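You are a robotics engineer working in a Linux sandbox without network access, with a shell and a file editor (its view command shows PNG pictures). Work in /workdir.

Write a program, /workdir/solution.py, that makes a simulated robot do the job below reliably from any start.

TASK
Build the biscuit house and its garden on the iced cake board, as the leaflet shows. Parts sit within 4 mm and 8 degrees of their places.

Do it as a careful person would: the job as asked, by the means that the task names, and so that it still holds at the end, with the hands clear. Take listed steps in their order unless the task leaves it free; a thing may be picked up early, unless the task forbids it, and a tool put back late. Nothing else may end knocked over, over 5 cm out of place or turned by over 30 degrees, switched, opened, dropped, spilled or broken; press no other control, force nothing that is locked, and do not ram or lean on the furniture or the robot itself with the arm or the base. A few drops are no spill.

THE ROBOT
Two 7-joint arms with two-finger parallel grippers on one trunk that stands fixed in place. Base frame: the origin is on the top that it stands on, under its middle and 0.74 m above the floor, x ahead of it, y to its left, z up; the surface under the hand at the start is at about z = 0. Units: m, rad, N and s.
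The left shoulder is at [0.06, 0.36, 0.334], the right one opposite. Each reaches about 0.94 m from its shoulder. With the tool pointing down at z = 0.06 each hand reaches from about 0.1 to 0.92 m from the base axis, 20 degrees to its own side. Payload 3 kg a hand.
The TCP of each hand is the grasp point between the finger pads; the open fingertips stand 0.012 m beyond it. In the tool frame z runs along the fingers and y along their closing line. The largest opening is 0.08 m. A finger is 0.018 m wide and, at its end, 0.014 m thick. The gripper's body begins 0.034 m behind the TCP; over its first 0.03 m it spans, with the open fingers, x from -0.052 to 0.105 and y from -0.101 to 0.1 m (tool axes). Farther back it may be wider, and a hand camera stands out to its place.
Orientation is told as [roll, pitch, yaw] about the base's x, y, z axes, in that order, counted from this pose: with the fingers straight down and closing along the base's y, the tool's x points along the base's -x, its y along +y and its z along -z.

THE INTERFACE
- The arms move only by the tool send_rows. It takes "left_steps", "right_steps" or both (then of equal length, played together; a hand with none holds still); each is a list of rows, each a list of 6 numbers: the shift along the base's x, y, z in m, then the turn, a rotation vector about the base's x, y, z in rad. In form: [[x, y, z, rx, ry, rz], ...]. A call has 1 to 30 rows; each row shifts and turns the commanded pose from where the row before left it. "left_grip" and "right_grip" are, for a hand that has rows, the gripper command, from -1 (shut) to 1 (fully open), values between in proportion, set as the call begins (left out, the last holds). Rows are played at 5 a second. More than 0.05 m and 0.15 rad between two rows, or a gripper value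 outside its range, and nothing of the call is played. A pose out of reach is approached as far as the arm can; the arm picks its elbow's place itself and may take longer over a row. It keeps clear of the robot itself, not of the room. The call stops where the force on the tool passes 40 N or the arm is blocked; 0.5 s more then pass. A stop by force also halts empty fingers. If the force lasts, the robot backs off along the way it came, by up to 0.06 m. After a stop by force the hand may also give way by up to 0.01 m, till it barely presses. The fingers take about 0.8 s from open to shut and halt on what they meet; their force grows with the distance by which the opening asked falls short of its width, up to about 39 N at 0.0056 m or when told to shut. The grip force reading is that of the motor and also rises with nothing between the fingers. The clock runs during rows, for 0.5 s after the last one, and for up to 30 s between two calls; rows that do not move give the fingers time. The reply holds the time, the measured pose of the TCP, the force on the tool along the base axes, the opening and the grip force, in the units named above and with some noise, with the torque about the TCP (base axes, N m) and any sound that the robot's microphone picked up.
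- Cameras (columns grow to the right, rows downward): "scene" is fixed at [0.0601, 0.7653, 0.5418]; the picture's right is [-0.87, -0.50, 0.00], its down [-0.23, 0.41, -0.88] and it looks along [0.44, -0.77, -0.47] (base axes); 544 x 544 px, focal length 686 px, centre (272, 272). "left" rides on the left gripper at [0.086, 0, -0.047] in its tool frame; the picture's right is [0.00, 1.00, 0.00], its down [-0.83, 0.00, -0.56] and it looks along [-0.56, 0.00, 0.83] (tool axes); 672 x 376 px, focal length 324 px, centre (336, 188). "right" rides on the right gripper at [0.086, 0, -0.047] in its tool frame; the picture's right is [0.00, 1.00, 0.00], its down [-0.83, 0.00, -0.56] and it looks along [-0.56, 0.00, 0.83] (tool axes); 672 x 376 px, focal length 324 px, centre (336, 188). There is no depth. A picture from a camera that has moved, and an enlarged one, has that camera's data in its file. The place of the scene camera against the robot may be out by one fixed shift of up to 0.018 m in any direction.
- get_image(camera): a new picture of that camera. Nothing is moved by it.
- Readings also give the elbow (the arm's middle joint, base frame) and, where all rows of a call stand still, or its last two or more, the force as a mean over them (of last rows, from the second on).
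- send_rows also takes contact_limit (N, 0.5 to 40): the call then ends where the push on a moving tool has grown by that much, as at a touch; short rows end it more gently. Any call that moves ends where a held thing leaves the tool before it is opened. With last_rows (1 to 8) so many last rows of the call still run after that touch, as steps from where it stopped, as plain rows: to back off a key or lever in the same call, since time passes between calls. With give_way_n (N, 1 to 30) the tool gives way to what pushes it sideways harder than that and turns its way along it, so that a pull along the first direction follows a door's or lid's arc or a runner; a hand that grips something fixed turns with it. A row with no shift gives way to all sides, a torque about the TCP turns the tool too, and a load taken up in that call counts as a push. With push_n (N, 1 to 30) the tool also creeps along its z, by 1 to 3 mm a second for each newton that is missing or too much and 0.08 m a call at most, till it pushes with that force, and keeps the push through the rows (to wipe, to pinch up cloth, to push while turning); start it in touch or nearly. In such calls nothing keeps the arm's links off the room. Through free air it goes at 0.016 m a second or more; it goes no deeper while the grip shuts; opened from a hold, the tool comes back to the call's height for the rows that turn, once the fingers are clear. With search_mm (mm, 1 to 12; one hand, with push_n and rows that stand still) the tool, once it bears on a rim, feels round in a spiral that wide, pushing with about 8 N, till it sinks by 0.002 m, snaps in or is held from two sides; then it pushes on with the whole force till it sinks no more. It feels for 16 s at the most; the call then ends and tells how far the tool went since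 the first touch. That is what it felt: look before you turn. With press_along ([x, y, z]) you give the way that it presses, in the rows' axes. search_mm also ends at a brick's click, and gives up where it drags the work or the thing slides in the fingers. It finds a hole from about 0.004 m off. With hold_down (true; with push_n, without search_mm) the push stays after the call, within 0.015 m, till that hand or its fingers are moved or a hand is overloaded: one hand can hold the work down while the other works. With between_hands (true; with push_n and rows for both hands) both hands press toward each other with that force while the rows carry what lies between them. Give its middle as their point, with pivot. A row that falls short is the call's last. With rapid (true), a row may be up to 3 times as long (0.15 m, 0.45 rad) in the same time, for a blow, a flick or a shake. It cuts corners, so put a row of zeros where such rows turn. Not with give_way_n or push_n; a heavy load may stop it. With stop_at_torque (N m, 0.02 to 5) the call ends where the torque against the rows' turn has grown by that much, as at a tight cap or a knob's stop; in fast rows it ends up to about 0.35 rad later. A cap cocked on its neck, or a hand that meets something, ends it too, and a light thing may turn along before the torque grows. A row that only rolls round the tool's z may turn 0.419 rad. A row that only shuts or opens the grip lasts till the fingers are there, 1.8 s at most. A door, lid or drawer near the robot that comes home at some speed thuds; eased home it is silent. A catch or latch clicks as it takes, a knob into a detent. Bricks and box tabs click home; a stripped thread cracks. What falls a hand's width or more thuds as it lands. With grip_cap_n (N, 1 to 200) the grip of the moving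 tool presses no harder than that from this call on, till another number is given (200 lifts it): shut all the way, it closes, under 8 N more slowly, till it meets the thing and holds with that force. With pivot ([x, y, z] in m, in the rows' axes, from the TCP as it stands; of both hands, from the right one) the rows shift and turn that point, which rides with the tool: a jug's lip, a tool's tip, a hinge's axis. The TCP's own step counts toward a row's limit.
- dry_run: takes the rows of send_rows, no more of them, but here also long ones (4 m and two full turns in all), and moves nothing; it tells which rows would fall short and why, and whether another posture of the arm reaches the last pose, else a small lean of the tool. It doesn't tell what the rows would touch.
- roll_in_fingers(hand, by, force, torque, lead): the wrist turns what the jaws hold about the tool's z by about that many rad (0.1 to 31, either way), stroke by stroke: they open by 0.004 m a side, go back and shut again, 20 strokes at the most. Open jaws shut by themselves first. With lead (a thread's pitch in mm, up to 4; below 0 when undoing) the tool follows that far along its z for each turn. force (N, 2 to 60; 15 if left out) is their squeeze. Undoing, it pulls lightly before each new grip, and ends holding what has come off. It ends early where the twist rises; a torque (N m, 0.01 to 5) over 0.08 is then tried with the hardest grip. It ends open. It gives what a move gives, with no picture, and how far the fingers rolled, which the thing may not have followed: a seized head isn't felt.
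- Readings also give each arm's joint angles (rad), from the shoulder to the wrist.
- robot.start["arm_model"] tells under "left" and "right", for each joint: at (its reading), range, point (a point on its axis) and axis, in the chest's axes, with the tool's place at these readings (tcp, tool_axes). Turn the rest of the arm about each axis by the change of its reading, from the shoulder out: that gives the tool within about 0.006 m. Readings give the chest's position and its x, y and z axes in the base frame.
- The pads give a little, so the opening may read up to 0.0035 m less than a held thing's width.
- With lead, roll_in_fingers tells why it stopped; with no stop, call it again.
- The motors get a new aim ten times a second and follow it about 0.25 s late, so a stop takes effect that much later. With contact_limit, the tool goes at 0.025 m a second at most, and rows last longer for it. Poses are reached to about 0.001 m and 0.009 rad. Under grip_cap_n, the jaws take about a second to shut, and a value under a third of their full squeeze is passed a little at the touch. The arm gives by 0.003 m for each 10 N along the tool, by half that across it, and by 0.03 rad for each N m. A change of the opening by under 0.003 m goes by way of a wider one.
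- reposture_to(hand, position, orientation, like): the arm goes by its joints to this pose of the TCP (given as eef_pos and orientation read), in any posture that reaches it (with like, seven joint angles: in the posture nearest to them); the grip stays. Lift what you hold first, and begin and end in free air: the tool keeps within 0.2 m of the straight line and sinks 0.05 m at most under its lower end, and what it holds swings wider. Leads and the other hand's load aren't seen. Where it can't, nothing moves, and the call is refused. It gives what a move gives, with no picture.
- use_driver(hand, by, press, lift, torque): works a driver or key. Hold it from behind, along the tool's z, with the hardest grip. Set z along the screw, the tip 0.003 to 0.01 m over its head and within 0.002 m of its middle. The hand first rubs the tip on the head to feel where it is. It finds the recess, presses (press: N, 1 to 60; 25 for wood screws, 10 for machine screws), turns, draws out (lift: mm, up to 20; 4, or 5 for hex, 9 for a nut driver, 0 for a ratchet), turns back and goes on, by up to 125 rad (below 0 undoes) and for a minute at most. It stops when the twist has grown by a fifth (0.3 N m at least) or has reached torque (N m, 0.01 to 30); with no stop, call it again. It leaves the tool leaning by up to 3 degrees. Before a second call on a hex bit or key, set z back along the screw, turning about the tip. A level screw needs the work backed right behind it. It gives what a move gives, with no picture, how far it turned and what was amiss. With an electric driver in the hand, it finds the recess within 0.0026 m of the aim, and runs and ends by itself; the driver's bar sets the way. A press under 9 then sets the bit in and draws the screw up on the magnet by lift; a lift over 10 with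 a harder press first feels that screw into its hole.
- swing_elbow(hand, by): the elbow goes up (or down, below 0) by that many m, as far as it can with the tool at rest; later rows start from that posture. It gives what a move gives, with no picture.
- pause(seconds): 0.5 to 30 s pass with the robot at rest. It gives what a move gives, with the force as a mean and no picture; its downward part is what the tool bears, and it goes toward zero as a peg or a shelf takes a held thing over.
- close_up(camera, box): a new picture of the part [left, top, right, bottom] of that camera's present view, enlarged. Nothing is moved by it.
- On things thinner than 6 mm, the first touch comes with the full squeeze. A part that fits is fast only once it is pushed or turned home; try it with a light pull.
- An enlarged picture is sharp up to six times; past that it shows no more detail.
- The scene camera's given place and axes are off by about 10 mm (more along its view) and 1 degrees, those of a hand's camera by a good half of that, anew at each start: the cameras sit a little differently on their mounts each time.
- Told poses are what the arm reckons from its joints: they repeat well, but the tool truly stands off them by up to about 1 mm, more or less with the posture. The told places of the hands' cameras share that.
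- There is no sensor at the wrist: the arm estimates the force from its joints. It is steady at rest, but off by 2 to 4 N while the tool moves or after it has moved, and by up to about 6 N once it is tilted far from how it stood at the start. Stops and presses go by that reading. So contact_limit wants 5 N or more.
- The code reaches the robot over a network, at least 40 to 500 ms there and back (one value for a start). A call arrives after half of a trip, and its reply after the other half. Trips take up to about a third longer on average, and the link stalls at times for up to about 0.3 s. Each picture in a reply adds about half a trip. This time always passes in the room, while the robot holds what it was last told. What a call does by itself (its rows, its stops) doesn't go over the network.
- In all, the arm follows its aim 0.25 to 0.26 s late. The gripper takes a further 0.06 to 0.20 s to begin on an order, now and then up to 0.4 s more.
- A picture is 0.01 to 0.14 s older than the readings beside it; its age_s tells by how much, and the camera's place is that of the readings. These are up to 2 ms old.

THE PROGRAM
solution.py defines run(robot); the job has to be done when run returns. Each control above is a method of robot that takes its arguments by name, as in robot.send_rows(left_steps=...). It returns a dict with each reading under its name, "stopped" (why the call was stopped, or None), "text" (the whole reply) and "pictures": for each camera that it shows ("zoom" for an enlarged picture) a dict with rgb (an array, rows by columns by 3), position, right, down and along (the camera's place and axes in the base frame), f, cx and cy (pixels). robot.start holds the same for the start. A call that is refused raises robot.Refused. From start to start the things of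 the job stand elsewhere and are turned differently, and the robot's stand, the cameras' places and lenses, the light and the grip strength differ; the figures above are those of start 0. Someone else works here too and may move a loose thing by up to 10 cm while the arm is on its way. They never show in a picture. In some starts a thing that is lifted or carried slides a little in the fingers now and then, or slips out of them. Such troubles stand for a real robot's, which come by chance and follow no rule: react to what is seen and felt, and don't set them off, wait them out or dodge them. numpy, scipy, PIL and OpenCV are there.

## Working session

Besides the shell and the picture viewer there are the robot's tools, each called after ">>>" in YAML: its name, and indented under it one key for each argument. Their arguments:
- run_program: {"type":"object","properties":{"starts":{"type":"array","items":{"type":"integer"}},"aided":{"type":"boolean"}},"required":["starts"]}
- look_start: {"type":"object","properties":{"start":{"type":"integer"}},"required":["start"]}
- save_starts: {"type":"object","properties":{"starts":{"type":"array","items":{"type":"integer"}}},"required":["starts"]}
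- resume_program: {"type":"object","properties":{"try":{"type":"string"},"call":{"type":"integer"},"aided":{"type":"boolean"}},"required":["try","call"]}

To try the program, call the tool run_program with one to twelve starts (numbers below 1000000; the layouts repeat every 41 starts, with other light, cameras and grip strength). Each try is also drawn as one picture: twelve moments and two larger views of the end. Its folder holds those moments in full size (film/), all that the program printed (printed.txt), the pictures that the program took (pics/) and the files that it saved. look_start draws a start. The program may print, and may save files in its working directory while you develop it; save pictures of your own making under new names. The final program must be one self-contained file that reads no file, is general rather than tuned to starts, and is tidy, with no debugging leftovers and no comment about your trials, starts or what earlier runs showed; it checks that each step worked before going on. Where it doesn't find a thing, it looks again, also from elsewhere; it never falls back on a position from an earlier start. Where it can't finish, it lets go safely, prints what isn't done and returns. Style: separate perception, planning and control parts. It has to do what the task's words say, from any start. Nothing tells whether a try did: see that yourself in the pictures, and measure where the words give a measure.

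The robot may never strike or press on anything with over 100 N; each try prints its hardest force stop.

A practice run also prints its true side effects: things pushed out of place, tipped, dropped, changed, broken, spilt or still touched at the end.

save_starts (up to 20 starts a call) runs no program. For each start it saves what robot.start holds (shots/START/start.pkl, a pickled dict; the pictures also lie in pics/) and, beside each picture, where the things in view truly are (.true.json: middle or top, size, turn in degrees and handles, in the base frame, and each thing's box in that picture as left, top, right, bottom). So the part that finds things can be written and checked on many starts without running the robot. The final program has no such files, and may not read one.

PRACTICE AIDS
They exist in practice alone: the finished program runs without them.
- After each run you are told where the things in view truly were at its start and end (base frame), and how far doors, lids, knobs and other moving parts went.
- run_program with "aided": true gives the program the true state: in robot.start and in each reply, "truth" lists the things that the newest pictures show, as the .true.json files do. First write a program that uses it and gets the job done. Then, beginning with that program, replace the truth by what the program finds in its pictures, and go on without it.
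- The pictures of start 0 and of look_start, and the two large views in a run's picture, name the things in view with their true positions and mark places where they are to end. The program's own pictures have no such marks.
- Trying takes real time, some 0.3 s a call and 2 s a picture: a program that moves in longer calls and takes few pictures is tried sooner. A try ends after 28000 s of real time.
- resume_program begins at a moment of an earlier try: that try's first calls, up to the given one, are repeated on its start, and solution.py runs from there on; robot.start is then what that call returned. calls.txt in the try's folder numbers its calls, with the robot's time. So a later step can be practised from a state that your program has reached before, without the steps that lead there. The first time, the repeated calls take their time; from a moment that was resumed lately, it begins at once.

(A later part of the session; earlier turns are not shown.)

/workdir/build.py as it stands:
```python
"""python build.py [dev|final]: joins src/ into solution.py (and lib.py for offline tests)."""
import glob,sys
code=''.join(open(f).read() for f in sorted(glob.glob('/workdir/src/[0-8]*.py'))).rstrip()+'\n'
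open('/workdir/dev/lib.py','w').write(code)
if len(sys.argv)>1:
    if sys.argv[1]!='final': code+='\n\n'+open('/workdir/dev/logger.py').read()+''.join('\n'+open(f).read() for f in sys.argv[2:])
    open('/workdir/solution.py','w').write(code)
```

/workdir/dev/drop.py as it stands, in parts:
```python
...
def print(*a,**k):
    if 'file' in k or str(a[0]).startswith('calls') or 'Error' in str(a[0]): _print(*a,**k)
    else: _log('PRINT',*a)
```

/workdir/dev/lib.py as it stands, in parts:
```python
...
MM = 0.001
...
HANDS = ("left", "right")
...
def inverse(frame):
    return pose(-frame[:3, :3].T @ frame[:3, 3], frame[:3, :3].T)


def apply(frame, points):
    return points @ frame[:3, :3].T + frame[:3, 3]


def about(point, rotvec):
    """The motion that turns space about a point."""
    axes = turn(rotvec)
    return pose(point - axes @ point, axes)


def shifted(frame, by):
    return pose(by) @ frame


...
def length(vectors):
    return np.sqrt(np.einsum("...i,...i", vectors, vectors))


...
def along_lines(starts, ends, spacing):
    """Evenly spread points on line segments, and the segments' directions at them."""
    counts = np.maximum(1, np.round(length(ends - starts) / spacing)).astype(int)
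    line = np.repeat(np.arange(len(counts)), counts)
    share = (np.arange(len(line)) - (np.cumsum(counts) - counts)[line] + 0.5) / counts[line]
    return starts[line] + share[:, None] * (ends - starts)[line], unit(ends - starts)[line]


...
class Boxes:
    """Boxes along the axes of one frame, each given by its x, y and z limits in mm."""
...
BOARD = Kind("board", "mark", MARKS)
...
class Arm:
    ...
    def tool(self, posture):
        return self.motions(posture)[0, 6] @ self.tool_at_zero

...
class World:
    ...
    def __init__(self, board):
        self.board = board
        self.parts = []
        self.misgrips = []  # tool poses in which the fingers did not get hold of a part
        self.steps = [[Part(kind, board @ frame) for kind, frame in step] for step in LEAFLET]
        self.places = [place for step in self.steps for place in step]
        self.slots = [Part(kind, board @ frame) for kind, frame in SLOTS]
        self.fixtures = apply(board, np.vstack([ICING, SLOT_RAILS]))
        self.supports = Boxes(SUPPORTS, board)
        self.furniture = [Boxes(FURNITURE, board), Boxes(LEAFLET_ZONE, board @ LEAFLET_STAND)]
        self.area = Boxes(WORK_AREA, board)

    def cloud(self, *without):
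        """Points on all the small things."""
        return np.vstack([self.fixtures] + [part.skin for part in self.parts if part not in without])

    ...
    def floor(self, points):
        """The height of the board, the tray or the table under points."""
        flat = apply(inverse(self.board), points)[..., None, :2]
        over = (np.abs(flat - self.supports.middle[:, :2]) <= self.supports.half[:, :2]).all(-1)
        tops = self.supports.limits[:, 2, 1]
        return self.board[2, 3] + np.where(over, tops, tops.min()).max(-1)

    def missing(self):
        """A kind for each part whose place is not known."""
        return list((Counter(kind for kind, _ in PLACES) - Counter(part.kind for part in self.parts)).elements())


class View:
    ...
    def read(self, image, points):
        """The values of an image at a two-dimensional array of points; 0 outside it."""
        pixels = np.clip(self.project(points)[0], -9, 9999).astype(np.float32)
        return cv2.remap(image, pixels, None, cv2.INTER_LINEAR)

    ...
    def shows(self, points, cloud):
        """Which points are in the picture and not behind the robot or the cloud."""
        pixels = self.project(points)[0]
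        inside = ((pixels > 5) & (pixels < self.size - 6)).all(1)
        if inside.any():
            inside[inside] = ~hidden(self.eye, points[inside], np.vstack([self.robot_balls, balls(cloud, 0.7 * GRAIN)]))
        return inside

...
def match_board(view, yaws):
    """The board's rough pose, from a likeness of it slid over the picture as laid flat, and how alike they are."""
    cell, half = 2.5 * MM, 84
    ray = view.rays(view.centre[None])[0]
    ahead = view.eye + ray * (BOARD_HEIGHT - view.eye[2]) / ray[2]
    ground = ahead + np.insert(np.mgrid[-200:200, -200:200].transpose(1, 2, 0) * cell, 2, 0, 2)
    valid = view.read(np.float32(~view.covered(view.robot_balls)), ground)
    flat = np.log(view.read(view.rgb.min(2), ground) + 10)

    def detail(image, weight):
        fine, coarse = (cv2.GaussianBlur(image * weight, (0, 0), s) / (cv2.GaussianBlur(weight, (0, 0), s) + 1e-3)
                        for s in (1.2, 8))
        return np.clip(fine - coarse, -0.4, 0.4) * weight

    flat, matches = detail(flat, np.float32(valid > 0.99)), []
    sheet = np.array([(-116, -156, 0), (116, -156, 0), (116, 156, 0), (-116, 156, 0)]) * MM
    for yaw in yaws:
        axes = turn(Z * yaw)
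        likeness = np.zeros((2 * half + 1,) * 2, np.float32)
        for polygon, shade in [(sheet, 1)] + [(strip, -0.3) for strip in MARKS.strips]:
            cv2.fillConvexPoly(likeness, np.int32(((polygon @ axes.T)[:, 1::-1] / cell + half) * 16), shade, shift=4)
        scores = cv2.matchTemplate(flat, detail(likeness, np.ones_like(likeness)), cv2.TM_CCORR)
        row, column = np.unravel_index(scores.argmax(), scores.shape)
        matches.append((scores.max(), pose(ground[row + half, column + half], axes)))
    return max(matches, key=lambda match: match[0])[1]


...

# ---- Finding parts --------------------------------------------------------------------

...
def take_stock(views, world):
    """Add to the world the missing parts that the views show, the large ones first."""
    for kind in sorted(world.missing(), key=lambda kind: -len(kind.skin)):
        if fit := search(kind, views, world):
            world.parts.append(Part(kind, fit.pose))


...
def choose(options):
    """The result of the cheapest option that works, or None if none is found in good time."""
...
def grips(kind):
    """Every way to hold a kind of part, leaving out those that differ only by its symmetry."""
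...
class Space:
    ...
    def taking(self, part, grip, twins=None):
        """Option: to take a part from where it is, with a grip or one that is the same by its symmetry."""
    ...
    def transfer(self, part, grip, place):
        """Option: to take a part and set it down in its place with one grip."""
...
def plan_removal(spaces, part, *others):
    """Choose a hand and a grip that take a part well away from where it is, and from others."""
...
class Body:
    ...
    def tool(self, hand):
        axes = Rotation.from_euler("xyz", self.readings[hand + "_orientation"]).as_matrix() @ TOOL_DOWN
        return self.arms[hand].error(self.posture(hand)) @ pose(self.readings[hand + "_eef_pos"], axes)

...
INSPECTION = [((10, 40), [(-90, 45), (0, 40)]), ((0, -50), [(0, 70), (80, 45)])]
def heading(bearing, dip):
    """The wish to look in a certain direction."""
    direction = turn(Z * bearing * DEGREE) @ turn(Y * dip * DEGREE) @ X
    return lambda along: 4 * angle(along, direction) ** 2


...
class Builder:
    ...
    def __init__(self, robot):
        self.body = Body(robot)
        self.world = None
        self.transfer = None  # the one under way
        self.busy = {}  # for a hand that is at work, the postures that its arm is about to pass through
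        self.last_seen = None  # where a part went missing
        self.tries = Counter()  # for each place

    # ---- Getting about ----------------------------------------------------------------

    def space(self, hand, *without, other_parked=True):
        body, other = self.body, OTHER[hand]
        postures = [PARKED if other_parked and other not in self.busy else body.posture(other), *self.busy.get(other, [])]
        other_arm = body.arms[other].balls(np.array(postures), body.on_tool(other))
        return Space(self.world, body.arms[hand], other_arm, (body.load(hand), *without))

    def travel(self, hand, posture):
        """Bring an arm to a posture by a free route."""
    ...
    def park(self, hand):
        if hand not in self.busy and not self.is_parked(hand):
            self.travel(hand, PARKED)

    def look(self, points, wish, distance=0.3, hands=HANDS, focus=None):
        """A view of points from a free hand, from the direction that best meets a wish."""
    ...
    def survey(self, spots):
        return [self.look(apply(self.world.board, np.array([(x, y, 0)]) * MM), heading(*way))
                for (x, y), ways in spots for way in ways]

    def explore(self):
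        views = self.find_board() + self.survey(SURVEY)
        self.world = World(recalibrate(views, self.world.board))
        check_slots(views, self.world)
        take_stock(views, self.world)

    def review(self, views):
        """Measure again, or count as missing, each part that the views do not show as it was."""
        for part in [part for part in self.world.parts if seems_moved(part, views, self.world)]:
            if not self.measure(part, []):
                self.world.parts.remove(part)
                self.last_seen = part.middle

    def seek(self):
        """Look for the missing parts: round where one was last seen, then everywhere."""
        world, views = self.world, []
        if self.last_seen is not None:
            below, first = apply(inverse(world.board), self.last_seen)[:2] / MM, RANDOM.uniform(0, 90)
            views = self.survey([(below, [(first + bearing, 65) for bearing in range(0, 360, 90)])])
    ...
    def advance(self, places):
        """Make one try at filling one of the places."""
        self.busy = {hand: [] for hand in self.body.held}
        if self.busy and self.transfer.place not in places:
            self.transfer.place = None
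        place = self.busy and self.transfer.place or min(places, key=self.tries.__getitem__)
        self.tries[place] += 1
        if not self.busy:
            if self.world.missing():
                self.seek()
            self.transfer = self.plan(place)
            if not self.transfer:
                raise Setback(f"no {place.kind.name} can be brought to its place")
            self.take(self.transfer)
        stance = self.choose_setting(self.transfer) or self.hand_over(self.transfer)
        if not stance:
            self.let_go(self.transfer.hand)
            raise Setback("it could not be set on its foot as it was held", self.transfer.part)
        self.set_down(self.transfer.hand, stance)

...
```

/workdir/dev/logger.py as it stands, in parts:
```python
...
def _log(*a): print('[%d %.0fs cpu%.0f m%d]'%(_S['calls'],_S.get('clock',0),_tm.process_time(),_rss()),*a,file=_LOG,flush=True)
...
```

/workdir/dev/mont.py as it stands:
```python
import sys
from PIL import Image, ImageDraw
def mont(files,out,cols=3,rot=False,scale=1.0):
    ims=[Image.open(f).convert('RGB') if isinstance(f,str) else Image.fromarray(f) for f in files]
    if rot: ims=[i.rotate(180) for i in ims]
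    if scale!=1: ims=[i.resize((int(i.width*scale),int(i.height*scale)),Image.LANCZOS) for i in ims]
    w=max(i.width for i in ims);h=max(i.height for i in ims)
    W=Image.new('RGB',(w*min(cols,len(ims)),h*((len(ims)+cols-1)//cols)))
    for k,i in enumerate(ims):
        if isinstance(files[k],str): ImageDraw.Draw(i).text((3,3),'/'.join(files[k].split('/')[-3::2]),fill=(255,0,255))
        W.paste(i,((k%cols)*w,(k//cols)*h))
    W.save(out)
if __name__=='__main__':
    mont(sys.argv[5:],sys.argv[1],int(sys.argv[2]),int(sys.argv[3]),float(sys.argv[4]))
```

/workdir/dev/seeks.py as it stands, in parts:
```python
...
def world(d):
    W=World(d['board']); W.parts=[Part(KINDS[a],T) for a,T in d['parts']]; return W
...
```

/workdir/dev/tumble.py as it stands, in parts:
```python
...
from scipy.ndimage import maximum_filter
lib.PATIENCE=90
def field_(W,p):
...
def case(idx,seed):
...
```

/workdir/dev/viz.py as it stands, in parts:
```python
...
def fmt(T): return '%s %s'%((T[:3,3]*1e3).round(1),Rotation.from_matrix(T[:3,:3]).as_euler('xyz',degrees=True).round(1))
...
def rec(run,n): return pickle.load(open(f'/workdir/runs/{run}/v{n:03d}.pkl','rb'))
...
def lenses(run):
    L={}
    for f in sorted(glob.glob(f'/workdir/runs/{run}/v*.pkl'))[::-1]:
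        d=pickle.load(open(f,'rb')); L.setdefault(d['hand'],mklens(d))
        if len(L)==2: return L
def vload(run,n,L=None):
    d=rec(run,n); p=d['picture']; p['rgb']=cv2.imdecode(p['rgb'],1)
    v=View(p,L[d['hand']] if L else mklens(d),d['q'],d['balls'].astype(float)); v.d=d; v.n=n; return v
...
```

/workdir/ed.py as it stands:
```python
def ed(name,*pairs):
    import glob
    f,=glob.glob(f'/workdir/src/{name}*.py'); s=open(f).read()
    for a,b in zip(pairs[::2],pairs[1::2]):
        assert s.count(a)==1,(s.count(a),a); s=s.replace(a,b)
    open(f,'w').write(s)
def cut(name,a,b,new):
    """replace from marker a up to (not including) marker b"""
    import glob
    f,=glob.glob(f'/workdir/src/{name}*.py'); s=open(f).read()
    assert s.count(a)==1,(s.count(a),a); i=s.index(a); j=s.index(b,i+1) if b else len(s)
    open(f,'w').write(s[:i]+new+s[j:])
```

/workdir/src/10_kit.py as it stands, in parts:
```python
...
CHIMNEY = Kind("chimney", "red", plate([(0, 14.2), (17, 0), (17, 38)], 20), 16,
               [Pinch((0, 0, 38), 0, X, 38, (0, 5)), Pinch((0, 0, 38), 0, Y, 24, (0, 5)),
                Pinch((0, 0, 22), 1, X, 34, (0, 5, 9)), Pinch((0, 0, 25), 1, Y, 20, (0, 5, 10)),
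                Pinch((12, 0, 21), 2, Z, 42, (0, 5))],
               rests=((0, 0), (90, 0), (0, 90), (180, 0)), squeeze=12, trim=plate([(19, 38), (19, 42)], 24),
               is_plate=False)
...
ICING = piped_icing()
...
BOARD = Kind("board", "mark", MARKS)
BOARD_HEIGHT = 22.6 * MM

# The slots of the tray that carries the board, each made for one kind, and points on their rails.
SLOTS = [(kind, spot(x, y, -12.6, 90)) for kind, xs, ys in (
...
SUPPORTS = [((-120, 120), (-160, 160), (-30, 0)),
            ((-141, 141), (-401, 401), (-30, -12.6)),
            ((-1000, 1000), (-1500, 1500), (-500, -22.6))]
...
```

```bash
cd /workdir && cat > /tmp/e.py <<'E'
from ed import *
ed('10','''BOARD_HEIGHT = 22.6 * MM
''','''BOARD_HEIGHT = 22.6 * MM
SHEET = np.array([(-116, -156, 0), (116, -156, 0), (116, 156, 0), (-116, 156, 0)]) * MM  # the corners of its white top
''')
ed('30','''    sheet = np.array([(-116, -156, 0), (116, -156, 0), (116, 156, 0), (-116, 156, 0)]) * MM
''','','[(sheet, 1)] + [(strip','[(SHEET, 1)] + [(strip',
'''        self.supports = Boxes(SUPPORTS, board)
''','''        self.sheet = apply(board, SHEET)
        self.supports = Boxes(SUPPORTS, board)
''','''    def cloud(self, *without):
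''','''    def slide_board(self, motion, but):
        """Move what is on the board, but for one part, as the board has slid on its tray."""
        for part in self.places + self.parts:
            if part is not but and self.floor(part.middle) == self.board[2, 3]:
                part.pose = motion @ part.pose
        self.sheet, self.fixtures[:len(ICING)] = apply(motion, self.sheet), apply(motion, self.fixtures[:len(ICING)])

    def cloud(self, *without):
''','''# ---- Finding parts ----''','''def board_motion(before, after, world):
    """How the board has slid between two views from one place, by the look of its rim; None if it has not."""
    points, tangents = along_lines(world.sheet, np.roll(world.sheet, -1, 0), 4 * MM)
    seen = after.shows(points, world.cloud())
    points, outward, middle = points[seen], np.cross(tangents[seen], Z), world.sheet.mean(0)
    step, reach = 0.2 * MM, 60
    lines = points[:, None] + np.arange(-reach - 20, reach + 40)[:, None] * step * outward[:, None]
    old, new = (gaussian_filter1d(np.log(view.read(view.rgb.min(2), lines) + 10), 2, axis=1, order=1)
                for view in (before, after))
    shifts = step * np.array([np.correlate(now, then[reach:-reach]).argmax() - reach for then, now in zip(old, new)])
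    rates = np.c_[outward[:, :2], np.cross(points - middle, outward)[:, 2]]
    fit = least_squares(lambda values: (rates @ values - shifts) / (0.3 * MM), np.zeros(3), loss="soft_l1")
    motion = shifted(about(middle, fit.x[2] * Z), fit.x * (1, 1, 0))
    agreed = np.mean(np.abs(fit.fun) < 2) > 0.7
    return motion if agreed and length(apply(motion, world.sheet) - world.sheet).max() > MM else None


# ---- Finding parts ----''')
ed('60','''        self.tries = Counter()  # for each place
''','''        self.tries = Counter()  # for each place
        self.overview = None  # a view of the whole board as it is taken to lie
''','''        take_stock(views, self.world)

    def review''','''        take_stock(views, self.world)
        self.overview = self.look(self.world.sheet, heading(0, 85), 0.36, ["left"])

    def follow_board(self):
        """See whether the board has slid on its tray, and if so, where things are now."""
        self.park("right")
        self.travel("left", self.overview.posture)
        view = self.body.view("left")
        if (motion := board_motion(self.overview, view, self.world)) is not None:
            self.overview = view
            self.world.slide_board(motion, self.transfer and self.transfer.part)
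            self.review(self.survey(INSPECTION))

    def review''','''        if not self.busy:
            if self.world.missing():
''','''        if not self.busy:
            self.follow_board()
            if self.world.missing():
''')
E
python - < /tmp/e.py; python build.py; cat dev/logger.py | sed -n 1,200p | cut -c1-200; cat /tmp/s0.txt
```

```text
# ---- development logger ----
np.set_printoptions(suppress=True,linewidth=200)
import pickle as _pk, time as _tm, traceback as _tb
def _fmt(T): return '%s %s'%((T[:3,3]*1e3).round(1),Rotation.from_matrix(T[:3,:3]).as_euler('xyz',degrees=True).round(1))
def _ff(f): return 'None' if f is None else '%s sup %.2f n %d rough %.2f doubt %.2f'%(_fmt(f.pose),f.support,f.count,f.roughness,f.doubt*1e3)
_S=dict(n=0,calls=0,truth={},builder=None); _LOG=open('log.txt','w')
def _log(*a): print('[%d %.0fs cpu%.0f m%d]'%(_S['calls'],_S.get('clock',0),_tm.process_time(),_rss()),*a,file=_LOG,flush=True)
_call0=Body._call
def _call1(self,control,**a):
    _S['calls']+=1
    try: r=_call0(self,control,**a)
    except self.robot.Refused as e: _S['calls']-=1; _log('REFUSED',e,a.get('hand') and self.posture(a['hand']),np.round(a.get('like',0),2)); raise
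    _S['clock']=self.readings['clock']; _S['lasttruth']=r.get('truth')
    h=a.get('hand') or ('left' if 'left_steps' in a else 'right')
    odd={k:v for k,v in r.items() if not k.startswith(('left_','right_','chest')) and k not in ('clock','text','pictures','truth','taken') and v is not None and 'allow a turn' not in k}
    if control=='reposture_to':
        _log('  repost',h,np.round(a['like'],2),'dq %.2f'%np.abs(self.posture(h)-a['like']).max(),((self.tool(h)[:3,3]-a['position'])*1e3).round(1),'w',self.opening(h),odd or '')
    elif control=='send_rows':
        rows=np.array(a[h+'_steps'])
        _log('  rows',h,len(rows),(rows.sum(0)*1e3).round(1),{k:round(v,2) for k,v in a.items() if 'steps' not in k},'->',r[h+'_eef_pos'],r[h+'_orientation'],'F',r[h+'_ft_force'],'w',self.opening(h),r
    return r
Body._call=_call1
_view0=View.__init__
def _view1(self,picture,lens,q,rb):
    _view0(self,picture,lens,q,rb); self.n=_S['n']; _S['n']+=1; b=_S['builder']
    hand=[h for h in HANDS if b.body.lenses[h] is lens][0]
    p=dict(picture); p['rgb']=cv2.imencode('.png',np.asarray(p['rgb'],'u1'))[1]
    w=b.world
    _pk.dump(dict(picture=p,hand=hand,balls=rb.astype('f4'),mount=lens.mount,offsets=lens.arm.offsets,gains=lens.gains,truth=_S.get('lasttruth'),call=_S['calls'],q=b.body.posture(hand),
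        board=w and w.board,parts=w and [(q.kind.name,q.pose) for q in w.parts]),open('v%03d.pkl'%self.n,'wb'))
    _log('  view',self.n,hand,'f %.0f'%self.focal,'eye',self.eye.round(3),'along',self.frame[:3,2].round(2))
View.__init__=_view1
_b0=Builder.__init__
def _b1(self,robot): _S['builder']=self; _b0(self,robot)
Builder.__init__=_b1
def _wrap(name,say):
    f=globals()[name]
    def g(*a,**k):
        r=f(*a,**k); _log(name,say(r,*a)); return r
    globals()[name]=g
_wrap('see_board',lambda r,*a:_ff(r))
_wrap('calibrate',lambda r,s:_fmt(r)+''.join('\n     %s %s %s'%(h,_fmt(l.mount),(l.arm.offsets*1e3).round(1)) for h,l in _S['builder'].body.lenses.items()))
_wrap('search',lambda r,k,v,*a:'%s %s'%(k.name,_ff(r)))
def _saytrack(r,k,g,l,v,c,*a):
    _pk.dump(dict(kind=k.name,guess=g,leeway=l,views=[(x.n,None) for x in v],cloud=c.astype('f4'),result=r.pose),open('t%03d_%s.pkl'%(_S['calls'],k.name.split()[0]),'wb'))
    return '%s %s %s moved %s'%(k.name,[x.n for x in v],_ff(r),_fmt(inverse(g)@r.pose))
_wrap('track',_saytrack)
_wrap('fit_resting',lambda r,k,*a:'%s %s'%(k.name,_ff(r)))
def _eul(T): return Rotation.from_matrix(T[:3,:3]@TOOL_DOWN).as_euler('xyz',degrees=True).round()
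def _meth(name,say):
    f=getattr(Builder,name)
    def g(self,*a,**k):
        _log('>>',name,say(*a))
        try: return f(self,*a,**k)
        except Setback as e: _log('!!',name,e); raise
    setattr(Builder,name,g)
_meth('advance',lambda p:'%s %d'%(p[0].kind.name,len(p)))
_meth('come_to',lambda h,s:'%s %s %s goal %s'%(h,(s.tool[:3,3]*1e3).round(1),_eul(s.tool),s.goal is not None and _fmt(s.goal)))
_meth('take',lambda t:'%s %s grip %s tool %s q %s'%(t.hand,_fmt(t.part.pose),(t.grip.tool[:3,3]*1e3).round(),_eul(t.taking.tool),t.taking.postures[1].round(1)))
for _n in ('seek','review','let_go'): _meth(_n,lambda *a:'')
_run0=run
def run(robot):
    try: _run0(robot)
    except Exception: print(_tb.format_exc()[-200:]); _log(_tb.format_exc())
    print('calls',_S['calls'],'views',_S['n'],'clock',_S.get('clock'),'cpu %.0f'%_tm.process_time(),'MB',__import__('resource').getrusage(0).ru_maxrss//1024)
```

```bash
cd /workdir && cat >> dev/logger.py <<'E'
_ls0=least_squares
def least_squares(f,x,**k):
    r=_ls0(f,x,**k)
    if k.get('loss')=='soft_l1' and len(x)==3: _log('BOARD',(r.x*1e3).round(2),'n',len(r.fun),'agree %.2f'%np.mean(np.abs(r.fun)<2))
    return r
E
cat > /tmp/d3.py <<'E'
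import sys; sys.path.insert(0,'/workdir/dev')
from viz import *
from seeks import world
import lib
l0=lib.least_squares
def ls(f,x,**k):
    r=l0(f,x,**k); print('  BOARD',(r.x*1e3).round(2),'n',len(r.fun),'agree %.2f'%np.mean(np.abs(r.fun)<2)); return r
lib.least_squares=ls
for run in ('026_start58','026_start61'):
    L=lenses(run); N=len(glob.glob(f'/workdir/runs/{run}/v*.pkl')); W=world(rec(run,N-1))
    a=vload(run,2,L); b=vload(run,2,L); b.frame=about(W.board[:3,3],.01*Z)@shifted(b.frame,np.array([.002,-.001,0])); b.eye=b.frame[:3,3]
    m=board_motion(a,b,W); print(fmt(inverse(W.board)@m@W.board))
    for n in range(N-20,N):
        b=vload(run,n,L)
        if b.focal<340 and b.frame[2,2]<-.85: print(n,b.frame[:3,2].round(2)); board_motion(a,b,W)
E
python /tmp/d3.py; python build.py dev; pkill -f tumble; cat /tmp/s0.txt
```

```text
  BOARD [ 2.   -1.03  9.87] n 96 agree 0.93
[ 2. -1.  0.] [0.  0.  0.6]
  BOARD [ 1.97 -1.04  9.91] n 123 agree 0.96
[ 2. -1.  0.] [0.  0.  0.6]
124 [ 0.34  0.01 -0.94]
  BOARD [-0.39 -0.67  5.3 ] n 179 agree 0.41
```

```bash
cd /workdir && sed -i 's/lib.PATIENCE=90/lib.PATIENCE=int(sys.argv[3]) if len(sys.argv)>3 else 90/' dev/tumble.py; (timeout 300 python dev/tumble.py "[7]" "[10,0]" 25 > /tmp/s0.txt 2>&1 & timeout 300 python dev/tumble.py "[7]" "[16]" 25 > /tmp/s2.txt 2>&1; wait); cat /tmp/s0.txt /tmp/s2.txt
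```

```text
7 16 L21 chimn [-94  42  22] up [ 0.3  0.9 -0.3] 143s r[12  3 21] >chimn; l[ 0  6 45];
```

```bash
cd /workdir && cat > /tmp/t.py <<'E'
import sys; sys.argv=['',sys.argv[1],'','20']; sys.path.insert(0,'/workdir/dev')
from tumble import *
n,b,W,p,pl=case(7,int(sys.argv[1])); print(fmt(p.pose))
for h in HANDS:
    s=b.space(h,p); ok=[]; t=time.time()
    for g in grips(CHIMNEY):
        if choose([s.taking(p,g)]): ok.append(g)
    print(h,len(grips(CHIMNEY)),'%.0fs'%(time.time()-t),[((g.tool[:3,3]*1e3).round().tolist(),g.width) for g in ok][:8],len(ok),flush=True)
t=time.time(); r=plan_removal([b.space(h,p) for h in HANDS],p); print(bool(r),time.time()-t)
E
(timeout 200 python /tmp/t.py 10 & timeout 200 python /tmp/t.py 0; wait)
```

```text
[433.1 -32.4  56.5] [143.9  67.4 -19.1]
left 320 2s [([20.0, 0.0, 21.0], 0.042), ([13.0, -3.0, 21.0], 0.042), ([14.0, -8.0, 21.0], 0.042), ([14.0, -3.0, 21.0], 0.042), ([16.0, -7.0, 21.0], 0.042), ([14.0, -3.0, 21.0], 0.042), ([16.0, -7.0, 21.0], 0.042), ([14.0, -2.0, 21.0], 0.042)] 17
[358.4 -31.6  32.7] [-8.710e+01  1.000e-01 -1.077e+02]
left 320 3s [([14.0, -8.0, 21.0], 0.042), ([14.0, -8.0, 21.0], 0.042), ([16.0, -7.0, 21.0], 0.042), ([16.0, -7.0, 21.0], 0.042), ([18.0, -6.0, 21.0], 0.042)] 5
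right 320 2s [([20.0, 0.0, 21.0], 0.042), ([13.0, -3.0, 21.0], 0.042), ([14.0, -8.0, 21.0], 0.042), ([14.0, -3.0, 21.0], 0.042), ([16.0, -7.0, 21.0], 0.042), ([14.0, -3.0, 21.0], 0.042), ([16.0, -7.0, 21.0], 0.042), ([14.0, -2.0, 21.0], 0.042)] 17
right 320 3s [([14.0, -8.0, 21.0], 0.042), ([14.0, -8.0, 21.0], 0.042), ([16.0, -7.0, 21.0], 0.042), ([16.0, -7.0, 21.0], 0.042), ([18.0, -6.0, 21.0], 0.042)] 5
True 4.47957181930542
True 6.166644334793091
```

>>> run_program:
  starts: [65,66,67,68,70,71,72]
  aided: true

```text
start 65: the program ran to its end; ended at 1410 s after 632 calls; force stops 0; side effects: none; picture: runs/027_start65/film.png
truly, at the start (base frame, m): biscuit wall middle [0.24, 0.085, 0.039], turned -90.0 degrees; biscuit roof middle [0.332, 0.085, 0.045], turned -90.0 degrees; biscuit gable middle [0.424, 0.085, 0.06], turned -90.0 degrees; biscuit fence middle [0.36, -0.44, 0.027], turned -90.0 degrees; short tree half middle [0.415, -0.44, 0.034], turned -90.0 degrees; tall tree half middle [0.47, -0.44, 0.048], turned -90.0 degrees; biscuit wall middle [0.286, 0.085, 0.039], turned -90.0 degrees; biscuit roof middle [0.378, 0.085, 0.045], turned -90.0 degrees; biscuit gable middle [0.47, 0.085, 0.06], turned -90.0 degrees; biscuit fence middle [0.36, -0.545, 0.027], turned -90.0 degrees; short tree half middle [0.415, -0.545, 0.034], turned -90.0 degrees; tall tree half middle [0.47, -0.545, 0.048], turned -90.0 degrees; biscuit door middle [0.305, -0.44, 0.032], turned -90.0 degrees; biscuit chimney middle [0.523, -0.344, 0.021], turned -8.0 degrees; biscuit house leaflet middle [0.62, -0.015, 0.133], turned -90.0 degrees; iced cake board middle [0.355, -0.204, 0.021], turned -90.0 degrees
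truly, at the end (base frame, m): biscuit wall middle [0.39, -0.186, 0.052], turned -180.0 degrees; biscuit roof middle [0.39, -0.116, 0.101], turned 180.0 degrees; biscuit gable middle [0.346, -0.146, 0.073], turned -90.0 degrees; biscuit fence middle [0.257, -0.09, 0.04], turned -90.0 degrees; short tree half middle [0.351, -0.321, 0.047], turned -90.0 degrees; tall tree half middle [0.423, -0.27, 0.061], turned 180.0 degrees; biscuit wall middle [0.389, -0.105, 0.052], turned -180.0 degrees; biscuit roof middle [0.39, -0.176, 0.101], turned 0.0 degrees; biscuit gable middle [0.433, -0.146, 0.073], turned -90.0 degrees; biscuit fence middle [0.257, -0.201, 0.04], turned 90.0 degrees; short tree half middle [0.424, -0.269, 0.047], turned -90.0 degrees; tall tree half middle [0.351, -0.319, 0.061], turned 179.0 degrees; biscuit door middle [0.326, -0.146, 0.045], turned 90.0 degrees; biscuit chimney middle [0.391, -0.145, 0.138], turned 90.0 degrees; yellow gumdrop middle [0.321, -0.246, 0.033], turned -77.0 degrees; purple gumdrop middle [0.27, -0.284, 0.033], turned 79.0 degrees
The house and its garden are built.
calls 595 views 154 clock 1409.8 cpu 201 MB 644

start 66: the program ran to its end; ended at 1713 s after 853 calls; force stops 0; side effects: none; picture: runs/027_start66/film.png
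truly, at the start (base frame, m): biscuit wall middle [0.24, 0.285, 0.039], turned -90.0 degrees; biscuit roof middle [0.332, 0.285, 0.045], turned -90.0 degrees; biscuit gable middle [0.424, 0.285, 0.06], turned -90.0 degrees; biscuit fence middle [0.36, -0.24, 0.027], turned -90.0 degrees; short tree half middle [0.415, -0.24, 0.034], turned -90.0 degrees; tall tree half middle [0.47, -0.24, 0.048], turned -90.0 degrees; biscuit wall middle [0.286, 0.285, 0.039], turned -90.0 degrees; biscuit roof middle [0.378, 0.285, 0.045], turned -90.0 degrees; biscuit gable middle [0.47, 0.285, 0.06], turned -90.0 degrees; biscuit fence middle [0.36, -0.345, 0.027], turned -90.0 degrees; short tree half middle [0.415, -0.345, 0.034], turned -90.0 degrees; tall tree half middle [0.47, -0.345, 0.048], turned -90.0 degrees; biscuit door middle [0.305, -0.24, 0.032], turned -90.0 degrees; biscuit chimney middle [0.261, -0.409, 0.025], turned -125.0 degrees; purple gumdrop middle [0.537, -0.377, 0.01], turned -160.0 degrees; orange gumdrop middle [0.471, -0.425, 0.01], turned -100.0 degrees
truly, at the end (base frame, m): biscuit wall middle [0.39, 0.095, 0.052], turned -180.0 degrees; biscuit roof middle [0.39, 0.025, 0.101], turned 0.0 degrees; biscuit gable middle [0.435, 0.055, 0.073], turned 90.0 degrees; biscuit fence middle [0.258, 0.111, 0.04], turned -90.0 degrees; short tree half middle [0.424, -0.07, 0.047], turned 91.0 degrees; tall tree half middle [0.423, -0.07, 0.061], turned 0.0 degrees; biscuit wall middle [0.391, 0.015, 0.052], turned -180.0 degrees; biscuit roof middle [0.389, 0.085, 0.101], turned 180.0 degrees; biscuit gable middle [0.346, 0.055, 0.073], turned -89.0 degrees; biscuit fence middle [0.257, 0.0, 0.04], turned 90.0 degrees; short tree half middle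 [0.35, -0.12, 0.047], turned -89.0 degrees; tall tree half middle [0.35, -0.12, 0.061], turned 180.0 degrees; biscuit door middle [0.326, 0.056, 0.045], turned 90.0 degrees; biscuit chimney middle [0.39, 0.055, 0.138], turned -90.0 degrees; yellow gumdrop middle [0.32, -0.045, 0.033], turned 36.0 degrees; purple gumdrop middle [0.271, -0.083, 0.033], turned -100.0 degrees
At the orange gumdrop: the orange gumdrop is not where it was.
The house and its garden are built.
calls 802 views 206 clock 1713.1 cpu 187 MB 513

start 67: the program ran to its end; ended at 1295 s after 651 calls; force stops 0; side effects: none; picture: runs/027_start67/film.png
truly, at the start (base frame, m): biscuit wall middle [0.24, 0.285, 0.039], turned -90.0 degrees; biscuit roof middle [0.332, 0.285, 0.045], turned -90.0 degrees; biscuit gable middle [0.424, 0.285, 0.06], turned -90.0 degrees; biscuit fence middle [0.36, -0.24, 0.027], turned -90.0 degrees; short tree half middle [0.415, -0.24, 0.034], turned -90.0 degrees; tall tree half middle [0.47, -0.24, 0.048], turned -90.0 degrees; biscuit wall middle [0.286, 0.285, 0.039], turned -90.0 degrees; biscuit roof middle [0.378, 0.285, 0.045], turned -90.0 degrees; biscuit gable middle [0.47, 0.285, 0.06], turned -90.0 degrees; biscuit fence middle [0.36, -0.345, 0.027], turned -90.0 degrees; short tree half middle [0.415, -0.345, 0.034], turned -90.0 degrees; tall tree half middle [0.47, -0.345, 0.048], turned -90.0 degrees; biscuit door middle [0.305, -0.24, 0.032], turned -90.0 degrees; biscuit chimney middle [0.146, -0.162, 0.021], turned -30.0 degrees; yellow gumdrop middle [0.468, -0.415, 0.01], turned 5.0 degrees; purple gumdrop middle [0.182, -0.236, 0.01], turned -71.0 degrees
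truly, at the end (base frame, m): biscuit wall middle [0.39, 0.094, 0.052], turned -180.0 degrees; biscuit roof middle [0.391, 0.025, 0.102], turned 0.0 degrees; biscuit gable middle [0.434, 0.055, 0.073], turned 90.0 degrees; biscuit fence middle [0.258, 0.11, 0.04], turned -90.0 degrees; short tree half middle [0.423, -0.07, 0.047], turned -90.0 degrees; tall tree half middle [0.423, -0.069, 0.061], turned 1.0 degrees; biscuit wall middle [0.391, 0.015, 0.052], turned -180.0 degrees; biscuit roof middle [0.391, 0.085, 0.102], turned 180.0 degrees; biscuit gable middle [0.347, 0.055, 0.073], turned -90.0 degrees; biscuit fence middle [0.258, -0.001, 0.04], turned 90.0 degrees; short tree half middle [0.351, -0.12, 0.047], turned -90.0 degrees; tall tree half middle [0.352, -0.121, 0.061], turned 179.0 degrees; biscuit door middle [0.326, 0.055, 0.045], turned 90.0 degrees; biscuit chimney middle [0.39, 0.055, 0.138], turned -90.0 degrees; yellow gumdrop middle [0.321, -0.046, 0.033], turned 155.0 degrees; purple gumdrop middle [0.272, -0.083, 0.033], turned -10.0 degrees
The house and its garden are built.
calls 612 views 159 clock 1295.1 cpu 148 MB 570

start 68: the program ran to its end; ended at 1228 s after 600 calls; force stops 0; side effects: none; picture: runs/027_start68/film.png
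truly, at the start (base frame, m): biscuit wall middle [0.24, 0.235, 0.039], turned -90.0 degrees; biscuit roof middle [0.332, 0.235, 0.045], turned -90.0 degrees; biscuit gable middle [0.424, 0.235, 0.06], turned -90.0 degrees; biscuit fence middle [0.36, -0.29, 0.027], turned -90.0 degrees; short tree half middle [0.415, -0.29, 0.034], turned -90.0 degrees; tall tree half middle [0.47, -0.29, 0.048], turned -90.0 degrees; biscuit wall middle [0.286, 0.235, 0.039], turned -90.0 degrees; biscuit roof middle [0.378, 0.235, 0.045], turned -90.0 degrees; biscuit gable middle [0.47, 0.235, 0.06], turned -90.0 degrees; biscuit fence middle [0.36, -0.395, 0.027], turned -90.0 degrees; short tree half middle [0.415, -0.395, 0.034], turned -90.0 degrees; tall tree half middle [0.47, -0.395, 0.048], turned -90.0 degrees; biscuit door middle [0.305, -0.29, 0.032], turned -90.0 degrees; biscuit chimney middle [0.24, -0.452, 0.031], turned 144.0 degrees; yellow gumdrop middle [0.51, -0.253, 0.01], turned -157.0 degrees; purple gumdrop middle [0.177, -0.096, 0.01], turned 6.0 degrees
truly, at the end (base frame, m): biscuit wall middle [0.39, -0.035, 0.052], turned 180.0 degrees; biscuit roof middle [0.391, -0.025, 0.101], turned 0.0 degrees; biscuit gable middle [0.434, 0.005, 0.073], turned 90.0 degrees; biscuit fence middle [0.257, 0.059, 0.04], turned -90.0 degrees; short tree half middle [0.423, -0.12, 0.047], turned -90.0 degrees; tall tree half middle [0.423, -0.121, 0.061], turned 0.0 degrees; biscuit wall middle [0.39, 0.045, 0.052], turned 180.0 degrees; biscuit roof middle [0.39, 0.035, 0.102], turned 180.0 degrees; biscuit gable middle [0.346, 0.005, 0.073], turned -90.0 degrees; biscuit fence middle [0.258, -0.05, 0.04], turned 90.0 degrees; short tree half middle [0.349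, -0.171, 0.047], turned -90.0 degrees; tall tree half middle [0.35, -0.17, 0.061], turned 179.0 degrees; biscuit door middle [0.326, 0.004, 0.045], turned 91.0 degrees; biscuit chimney middle [0.388, 0.005, 0.138], turned 90.0 degrees; yellow gumdrop middle [0.32, -0.095, 0.033], turned -49.0 degrees; purple gumdrop middle [0.271, -0.134, 0.033], turned -71.0 degrees
The house and its garden are built.
calls 564 views 155 clock 1227.7 cpu 119 MB 515

start 70: the program ran to its end; ended at 966 s after 469 calls; force stops 0; side effects: none; picture: runs/027_start70/film.png
truly, at the start (base frame, m): biscuit wall middle [0.24, 0.285, 0.039], turned -90.0 degrees; biscuit roof middle [0.332, 0.285, 0.045], turned -90.0 degrees; biscuit gable middle [0.424, 0.285, 0.06], turned -90.0 degrees; biscuit fence middle [0.36, -0.24, 0.027], turned -90.0 degrees; short tree half middle [0.415, -0.24, 0.034], turned -90.0 degrees; tall tree half middle [0.47, -0.24, 0.048], turned -90.0 degrees; biscuit wall middle [0.286, 0.285, 0.039], turned -90.0 degrees; biscuit roof middle [0.378, 0.285, 0.045], turned -90.0 degrees; biscuit gable middle [0.47, 0.285, 0.06], turned -90.0 degrees; biscuit fence middle [0.36, -0.345, 0.027], turned -90.0 degrees; short tree half middle [0.415, -0.345, 0.034], turned -90.0 degrees; tall tree half middle [0.47, -0.345, 0.048], turned -90.0 degrees; biscuit door middle [0.305, -0.24, 0.032], turned -90.0 degrees; biscuit chimney middle [0.304, -0.438, 0.021], turned -117.0 degrees; yellow gumdrop middle [0.56, -0.34, 0.01], turned -60.0 degrees; purple gumdrop middle [0.453, -0.422, 0.01], turned 65.0 degrees
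truly, at the end (base frame, m): biscuit wall middle [0.39, 0.095, 0.052], turned -180.0 degrees; biscuit roof middle [0.332, 0.285, 0.045], turned -90.0 degrees; biscuit gable middle [0.434, 0.056, 0.073], turned 90.0 degrees; biscuit fence middle [0.36, -0.24, 0.027], turned -90.0 degrees; short tree half middle [0.415, -0.24, 0.034], turned -90.0 degrees; tall tree half middle [0.47, -0.24, 0.048], turned -90.0 degrees; biscuit wall middle [0.39, 0.015, 0.052], turned -180.0 degrees; biscuit roof middle [0.378, 0.285, 0.045], turned -90.0 degrees; biscuit gable middle [0.346, 0.055, 0.073], turned -90.0 degrees; biscuit fence middle [0.36, -0.345, 0.027], turned -90.0 degrees; short tree half middle [0.415, -0.345, 0.034], turned -90.0 degrees; tall tree half middle [0.47, -0.345, 0.048], turned -90.0 degrees; biscuit door middle [0.305, -0.24, 0.032], turned -91.0 degrees; biscuit chimney middle [0.304, -0.438, 0.021], turned -117.0 degrees; yellow gumdrop middle [0.56, -0.34, 0.01], turned -60.0 degrees; purple gumdrop middle [0.453, -0.422, 0.01], turned 65.0 degrees
Stopped: too many tries have failed.
Not in its place: door, roof, roof, chimney, short tree half, short tree half, tall tree half, tall tree half, fence, fence, orange gumdrop, purple gumdrop, yellow gumdrop.
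calls 441 views 112 clock 966.3 cpu 68 MB 455

start 71: the program ran to its end; ended at 1842 s after 814 calls; force stops 0; side effects: none; picture: runs/027_start71/film.png
truly, at the start (base frame, m): biscuit wall middle [0.24, 0.185, 0.039], turned -90.0 degrees; biscuit roof middle [0.332, 0.185, 0.045], turned -90.0 degrees; biscuit gable middle [0.424, 0.185, 0.06], turned -90.0 degrees; biscuit fence middle [0.36, -0.34, 0.027], turned -90.0 degrees; short tree half middle [0.415, -0.34, 0.034], turned -90.0 degrees; tall tree half middle [0.47, -0.34, 0.048], turned -90.0 degrees; biscuit wall middle [0.286, 0.185, 0.039], turned -90.0 degrees; biscuit roof middle [0.378, 0.185, 0.045], turned -90.0 degrees; biscuit gable middle [0.47, 0.185, 0.06], turned -90.0 degrees; biscuit fence middle [0.36, -0.445, 0.027], turned -90.0 degrees; short tree half middle [0.415, -0.445, 0.034], turned -90.0 degrees; tall tree half middle [0.47, -0.445, 0.048], turned -90.0 degrees; biscuit door middle [0.305, -0.34, 0.032], turned -90.0 degrees; biscuit chimney middle [0.159, -0.462, 0.021], turned -71.0 degrees; yellow gumdrop middle [0.203, -0.192, 0.01], turned 155.0 degrees; purple gumdrop middle [0.522, -0.363, 0.01], turned -108.0 degrees
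truly, at the end (base frame, m): biscuit wall middle [0.39, -0.005, 0.052], turned -180.0 degrees; biscuit roof middle [0.39, -0.015, 0.101], turned -180.0 degrees; biscuit gable middle [0.434, -0.045, 0.073], turned -90.0 degrees; biscuit fence middle [0.257, 0.01, 0.04], turned -90.0 degrees; short tree half middle [0.423, -0.17, 0.047], turned -90.0 degrees; tall tree half middle [0.423, -0.169, 0.061], turned 179.0 degrees; biscuit wall middle [0.39, -0.085, 0.052], turned -180.0 degrees; biscuit roof middle [0.39, -0.075, 0.101], turned 0.0 degrees; biscuit gable middle [0.345, -0.045, 0.073], turned -90.0 degrees; biscuit fence middle [0.256, -0.099, 0.04], turned 90.0 degrees; short tree half middle [0.351, -0.219, 0.047], turned -90.0 degrees; tall tree half middle [0.35, -0.22, 0.061], turned 180.0 degrees; biscuit door middle [0.326, -0.045, 0.045], turned 90.0 degrees; biscuit chimney middle [0.39, -0.045, 0.138], turned 90.0 degrees; yellow gumdrop middle [0.32, -0.146, 0.033], turned -100.0 degrees; purple gumdrop middle [0.27, -0.182, 0.033], turned -79.0 degrees
At the short tree half: it slipped out of the fingers.
At the short tree half: the right arm did not arrive: stopped (right hand): the held thing left the tool; the commanded pose is now the measured one.
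At the short tree half: it could not be set on its foot as it was held.
At the short tree half: the other hand did not get hold of it.
The house and its garden are built.
calls 765 views 195 clock 1842.2 cpu 209 MB 558

start 72: the program ran to its end; ended at 1647 s after 679 calls; force stops 0; side effects: none; picture: runs/027_start72/film.png
truly, at the start (base frame, m): biscuit wall middle [0.24, 0.185, 0.039], turned -90.0 degrees; biscuit roof middle [0.332, 0.185, 0.045], turned -90.0 degrees; biscuit gable middle [0.424, 0.185, 0.06], turned -90.0 degrees; biscuit fence middle [0.36, -0.34, 0.027], turned -90.0 degrees; short tree half middle [0.415, -0.34, 0.034], turned -90.0 degrees; tall tree half middle [0.47, -0.34, 0.048], turned -90.0 degrees; biscuit wall middle [0.286, 0.185, 0.039], turned -90.0 degrees; biscuit roof middle [0.378, 0.185, 0.045], turned -90.0 degrees; biscuit gable middle [0.47, 0.185, 0.06], turned -90.0 degrees; biscuit fence middle [0.36, -0.445, 0.027], turned -90.0 degrees; short tree half middle [0.415, -0.445, 0.034], turned -90.0 degrees; tall tree half middle [0.47, -0.445, 0.048], turned -90.0 degrees; biscuit door middle [0.305, -0.34, 0.032], turned -90.0 degrees; biscuit chimney middle [0.544, -0.238, 0.021], turned 87.0 degrees; yellow gumdrop middle [0.33, -0.517, 0.01], turned 95.0 degrees; biscuit house leaflet middle [0.62, 0.085, 0.133], turned -90.0 degrees
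truly, at the end (base frame, m): biscuit wall middle [0.39, -0.005, 0.052], turned 179.0 degrees; biscuit roof middle [0.39, -0.015, 0.101], turned 0.0 degrees; biscuit gable middle [0.347, -0.045, 0.073], turned -90.0 degrees; biscuit fence middle [0.257, 0.011, 0.04], turned -90.0 degrees; short tree half middle [0.423, -0.17, 0.047], turned -89.0 degrees; tall tree half middle [0.423, -0.17, 0.061], turned 179.0 degrees; biscuit wall middle [0.39, -0.085, 0.052], turned 180.0 degrees; biscuit roof middle [0.39, -0.075, 0.101], turned 0.0 degrees; biscuit gable middle [0.433, -0.045, 0.073], turned -90.0 degrees; biscuit fence middle [0.257, -0.101, 0.04], turned 90.0 degrees; short tree half middle [0.349, -0.219, 0.047], turned -90.0 degrees; tall tree half middle [0.349, -0.22, 0.061], turned 180.0 degrees; biscuit door middle [0.326, -0.045, 0.045], turned 90.0 degrees; biscuit chimney middle [0.39, -0.045, 0.138], turned 90.0 degrees; yellow gumdrop middle [0.319, -0.144, 0.033], turned -68.0 degrees; purple gumdrop middle [0.27, -0.184, 0.033], turned -30.0 degrees
At the orange gumdrop: it has slid in the fingers.
The house and its garden are built.
calls 638 views 167 clock 1647.1 cpu 243 MB 624
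```

```bash
cd /workdir; grep -n "advance" runs/027_start70/log.txt | cut -c1-60 | head -8; grep "track door\|>> take\|set_down" runs/027_start70/log.txt | sed 's/ [0-9]*s cpu[0-9]* m[0-9]*//' | cut -c1-170 | sed -n 9,30p; grep -h BOARD runs/027*/log.txt | python -c "
import sys,re,numpy as np
A=np.array([[float(x) for x in re.findall(r'-?[\d.]+',l.split('BOARD')[1])] for l in sys.stdin]); print(len(A),np.abs(A).max(0),A.min(0),A.std(0))"
```

```text
110:[68 134s cpu29 m328] >> advance wall 2
140:[91 189s cpu31 m330] >> advance wall 1
174:[118 254s cpu33 m330] >> advance gable 2
207:[144 324s cpu36 m330] >> advance gable 1
239:[169 386s cpu38 m330] >> advance door 1
272:[195 444s cpu41 m330] >> advance door 1
305:[221 500s cpu44 m330] >> advance door 1
339:[248 556s cpu46 m330] >> advance door 1
[200] >> take right [ 303.5 -240.9   10.1] [-0.3  0.3 89.7] grip [ 0. -3. 29.] tool [-0. 30. -0.] q [0.3 0.2 0.  2.8 0.3 0.7 0.1]
[215] track door [60, 61] [ 303.6 -241.7   68.7] [-0.1 -0.  89.7] sup 0.99 n 85 rough 0.11 doubt 1.04 moved [ 0.3 -0.6 -0.3] [ 0.2 -0.3  0. ]
[221] track door [62, 63] [ 303.9 -240.2   10. ] [-0.4  0.2 89.8] sup 0.97 n 90 rough 0.11 doubt 0.90 moved [0.2 0.1 0.1] [-0.4  0.2  0. ]
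[226] >> take right [ 303.9 -240.2   10. ] [-0.4  0.2 89.8] grip [ 0. -3. 29.] tool [-0. 30. -0.] q [0.3 0.2 0.  2.8 0.3 0.7 0.1]
[242] track door [66, 67] [ 304.4 -241.8   66. ] [ 0.1  0.5 89.8] sup 0.99 n 89 rough 0.10 doubt 1.03 moved [-0.3  0.1 -0.2] [-0.2  0.3 -0. ]
[248] track door [68, 69] [ 304.4 -240.2   10. ] [-0.   0.1 89.8] sup 0.97 n 91 rough 0.11 doubt 0.89 moved [ 0.3 -0.4  0. ] [-0.   0.1  0. ]
[253] >> take right [ 304.4 -240.2   10. ] [-0.   0.1 89.8] grip [ 0. -3. 29.] tool [-0. 30. -0.] q [0.3 0.2 0.  2.8 0.3 0.7 0.1]
[269] track door [72, 73] [ 304.3 -241.2   66.1] [-0.1  0.2 89.7] sup 0.99 n 85 rough 0.10 doubt 1.03 moved [-0.  -0.4 -0.2] [-0.3  0.  -0. ]
[275] track door [74, 75] [ 303.6 -240.1   10. ] [-0.3  0.2 89.9] sup 0.97 n 91 rough 0.10 doubt 0.89 moved [0.3 0.4 0.1] [-0.3  0.2  0.1]
[280] >> take right [ 303.6 -240.1   10. ] [-0.3  0.2 89.9] grip [ 0. -3. 29.] tool [-0. 30. -0.] q [0.3 0.2 0.  2.8 0.3 0.7 0.1]
[296] track door [78, 79] [ 303.9 -241.7   65.9] [ 0.2  0.3 89.9] sup 0.99 n 88 rough 0.12 doubt 1.04 moved [ 0.   0.1 -0.3] [ 0.1 -0.   0.1]
[302] track door [80, 81] [ 304.2 -240.1   10.1] [-0.2  0.2 90. ] sup 0.97 n 91 rough 0.11 doubt 0.89 moved [ 0.4 -0.2  0.2] [-0.2  0.2  0.2]
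[307] >> take right [ 304.2 -240.1   10.1] [-0.2  0.2 90. ] grip [ 0. -3. 29.] tool [-0. 30. -0.] q [0.3 0.2 0.  2.8 0.3 0.7 0.1]
[323] track door [84, 85] [ 304.  -241.8   65.9] [-0.1  0.5 90. ] sup 0.98 n 83 rough 0.11 doubt 1.05 moved [-0.3 -0.2 -0.1] [-0.3  0.3 -0. ]
[329] track door [86, 87] [ 303.7 -240.2   10.1] [-0.4  0.3 89.8] sup 0.97 n 90 rough 0.11 doubt 0.90 moved [0.2 0.3 0.2] [-0.4  0.3  0. ]
[334] >> take right [ 303.7 -240.2   10.1] [-0.4  0.3 89.8] grip [ 0. -3. 29.] tool [-0. 30. -0.] q [0.4 0.2 0.  2.8 0.3 0.7 0.1]
[349] track door [90, 91] [ 303.1 -239.7   68.7] [-0.9  0.6 89.7] sup 0.98 n 87 rough 0.11 doubt 1.03 moved [-0.5  0.  -0.3] [-0.4  0.4 -0.1]
[355] track door [92, 93] [ 304.1 -239.4   10.1] [ 0.   0.2 89.9] sup 0.99 n 92 rough 0.08 doubt 0.89 moved [ 1.  -0.1  0.1] [0.  0.2 0.1]
[360] >> take right [ 304.1 -239.4   10.1] [ 0.   0.2 89.9] grip [ 0. -3. 29.] tool [-0. 30. -0.] q [0.3 0.2 0.  2.8 0.3 0.7 0.1]
[376] track door [96, 97] [ 304.6 -241.4   66.4] [-0.3  0.2 90. ] sup 0.98 n 85 rough 0.12 doubt 1.04 moved [-0.1 -0.4 -0.3] [-0.3  0.1  0.2]
[382] track door [98, 99] [ 304.1 -240.7   10. ] [-0.1  0.2 89.8] sup 0.98 n 91 rough 0.10 doubt 0.89 moved [-0.2 -0.1  0.1] [-0.1  0.2 -0. ]
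[387] >> take right [ 304.1 -240.7   10. ] [-0.1  0.2 89.8] grip [ 0. -3. 29.] tool [-0. 30. -0.] q [0.3 0.2 0.  2.8 0.3 0.7 0.1]
132 [  0.76   1.2    1.77 267.     1.  ] [ -0.71  -1.2   -1.77 207.     0.87] [ 0.22649122  0.28222457  0.56545619 15.08771986  0.0284651 ]
```

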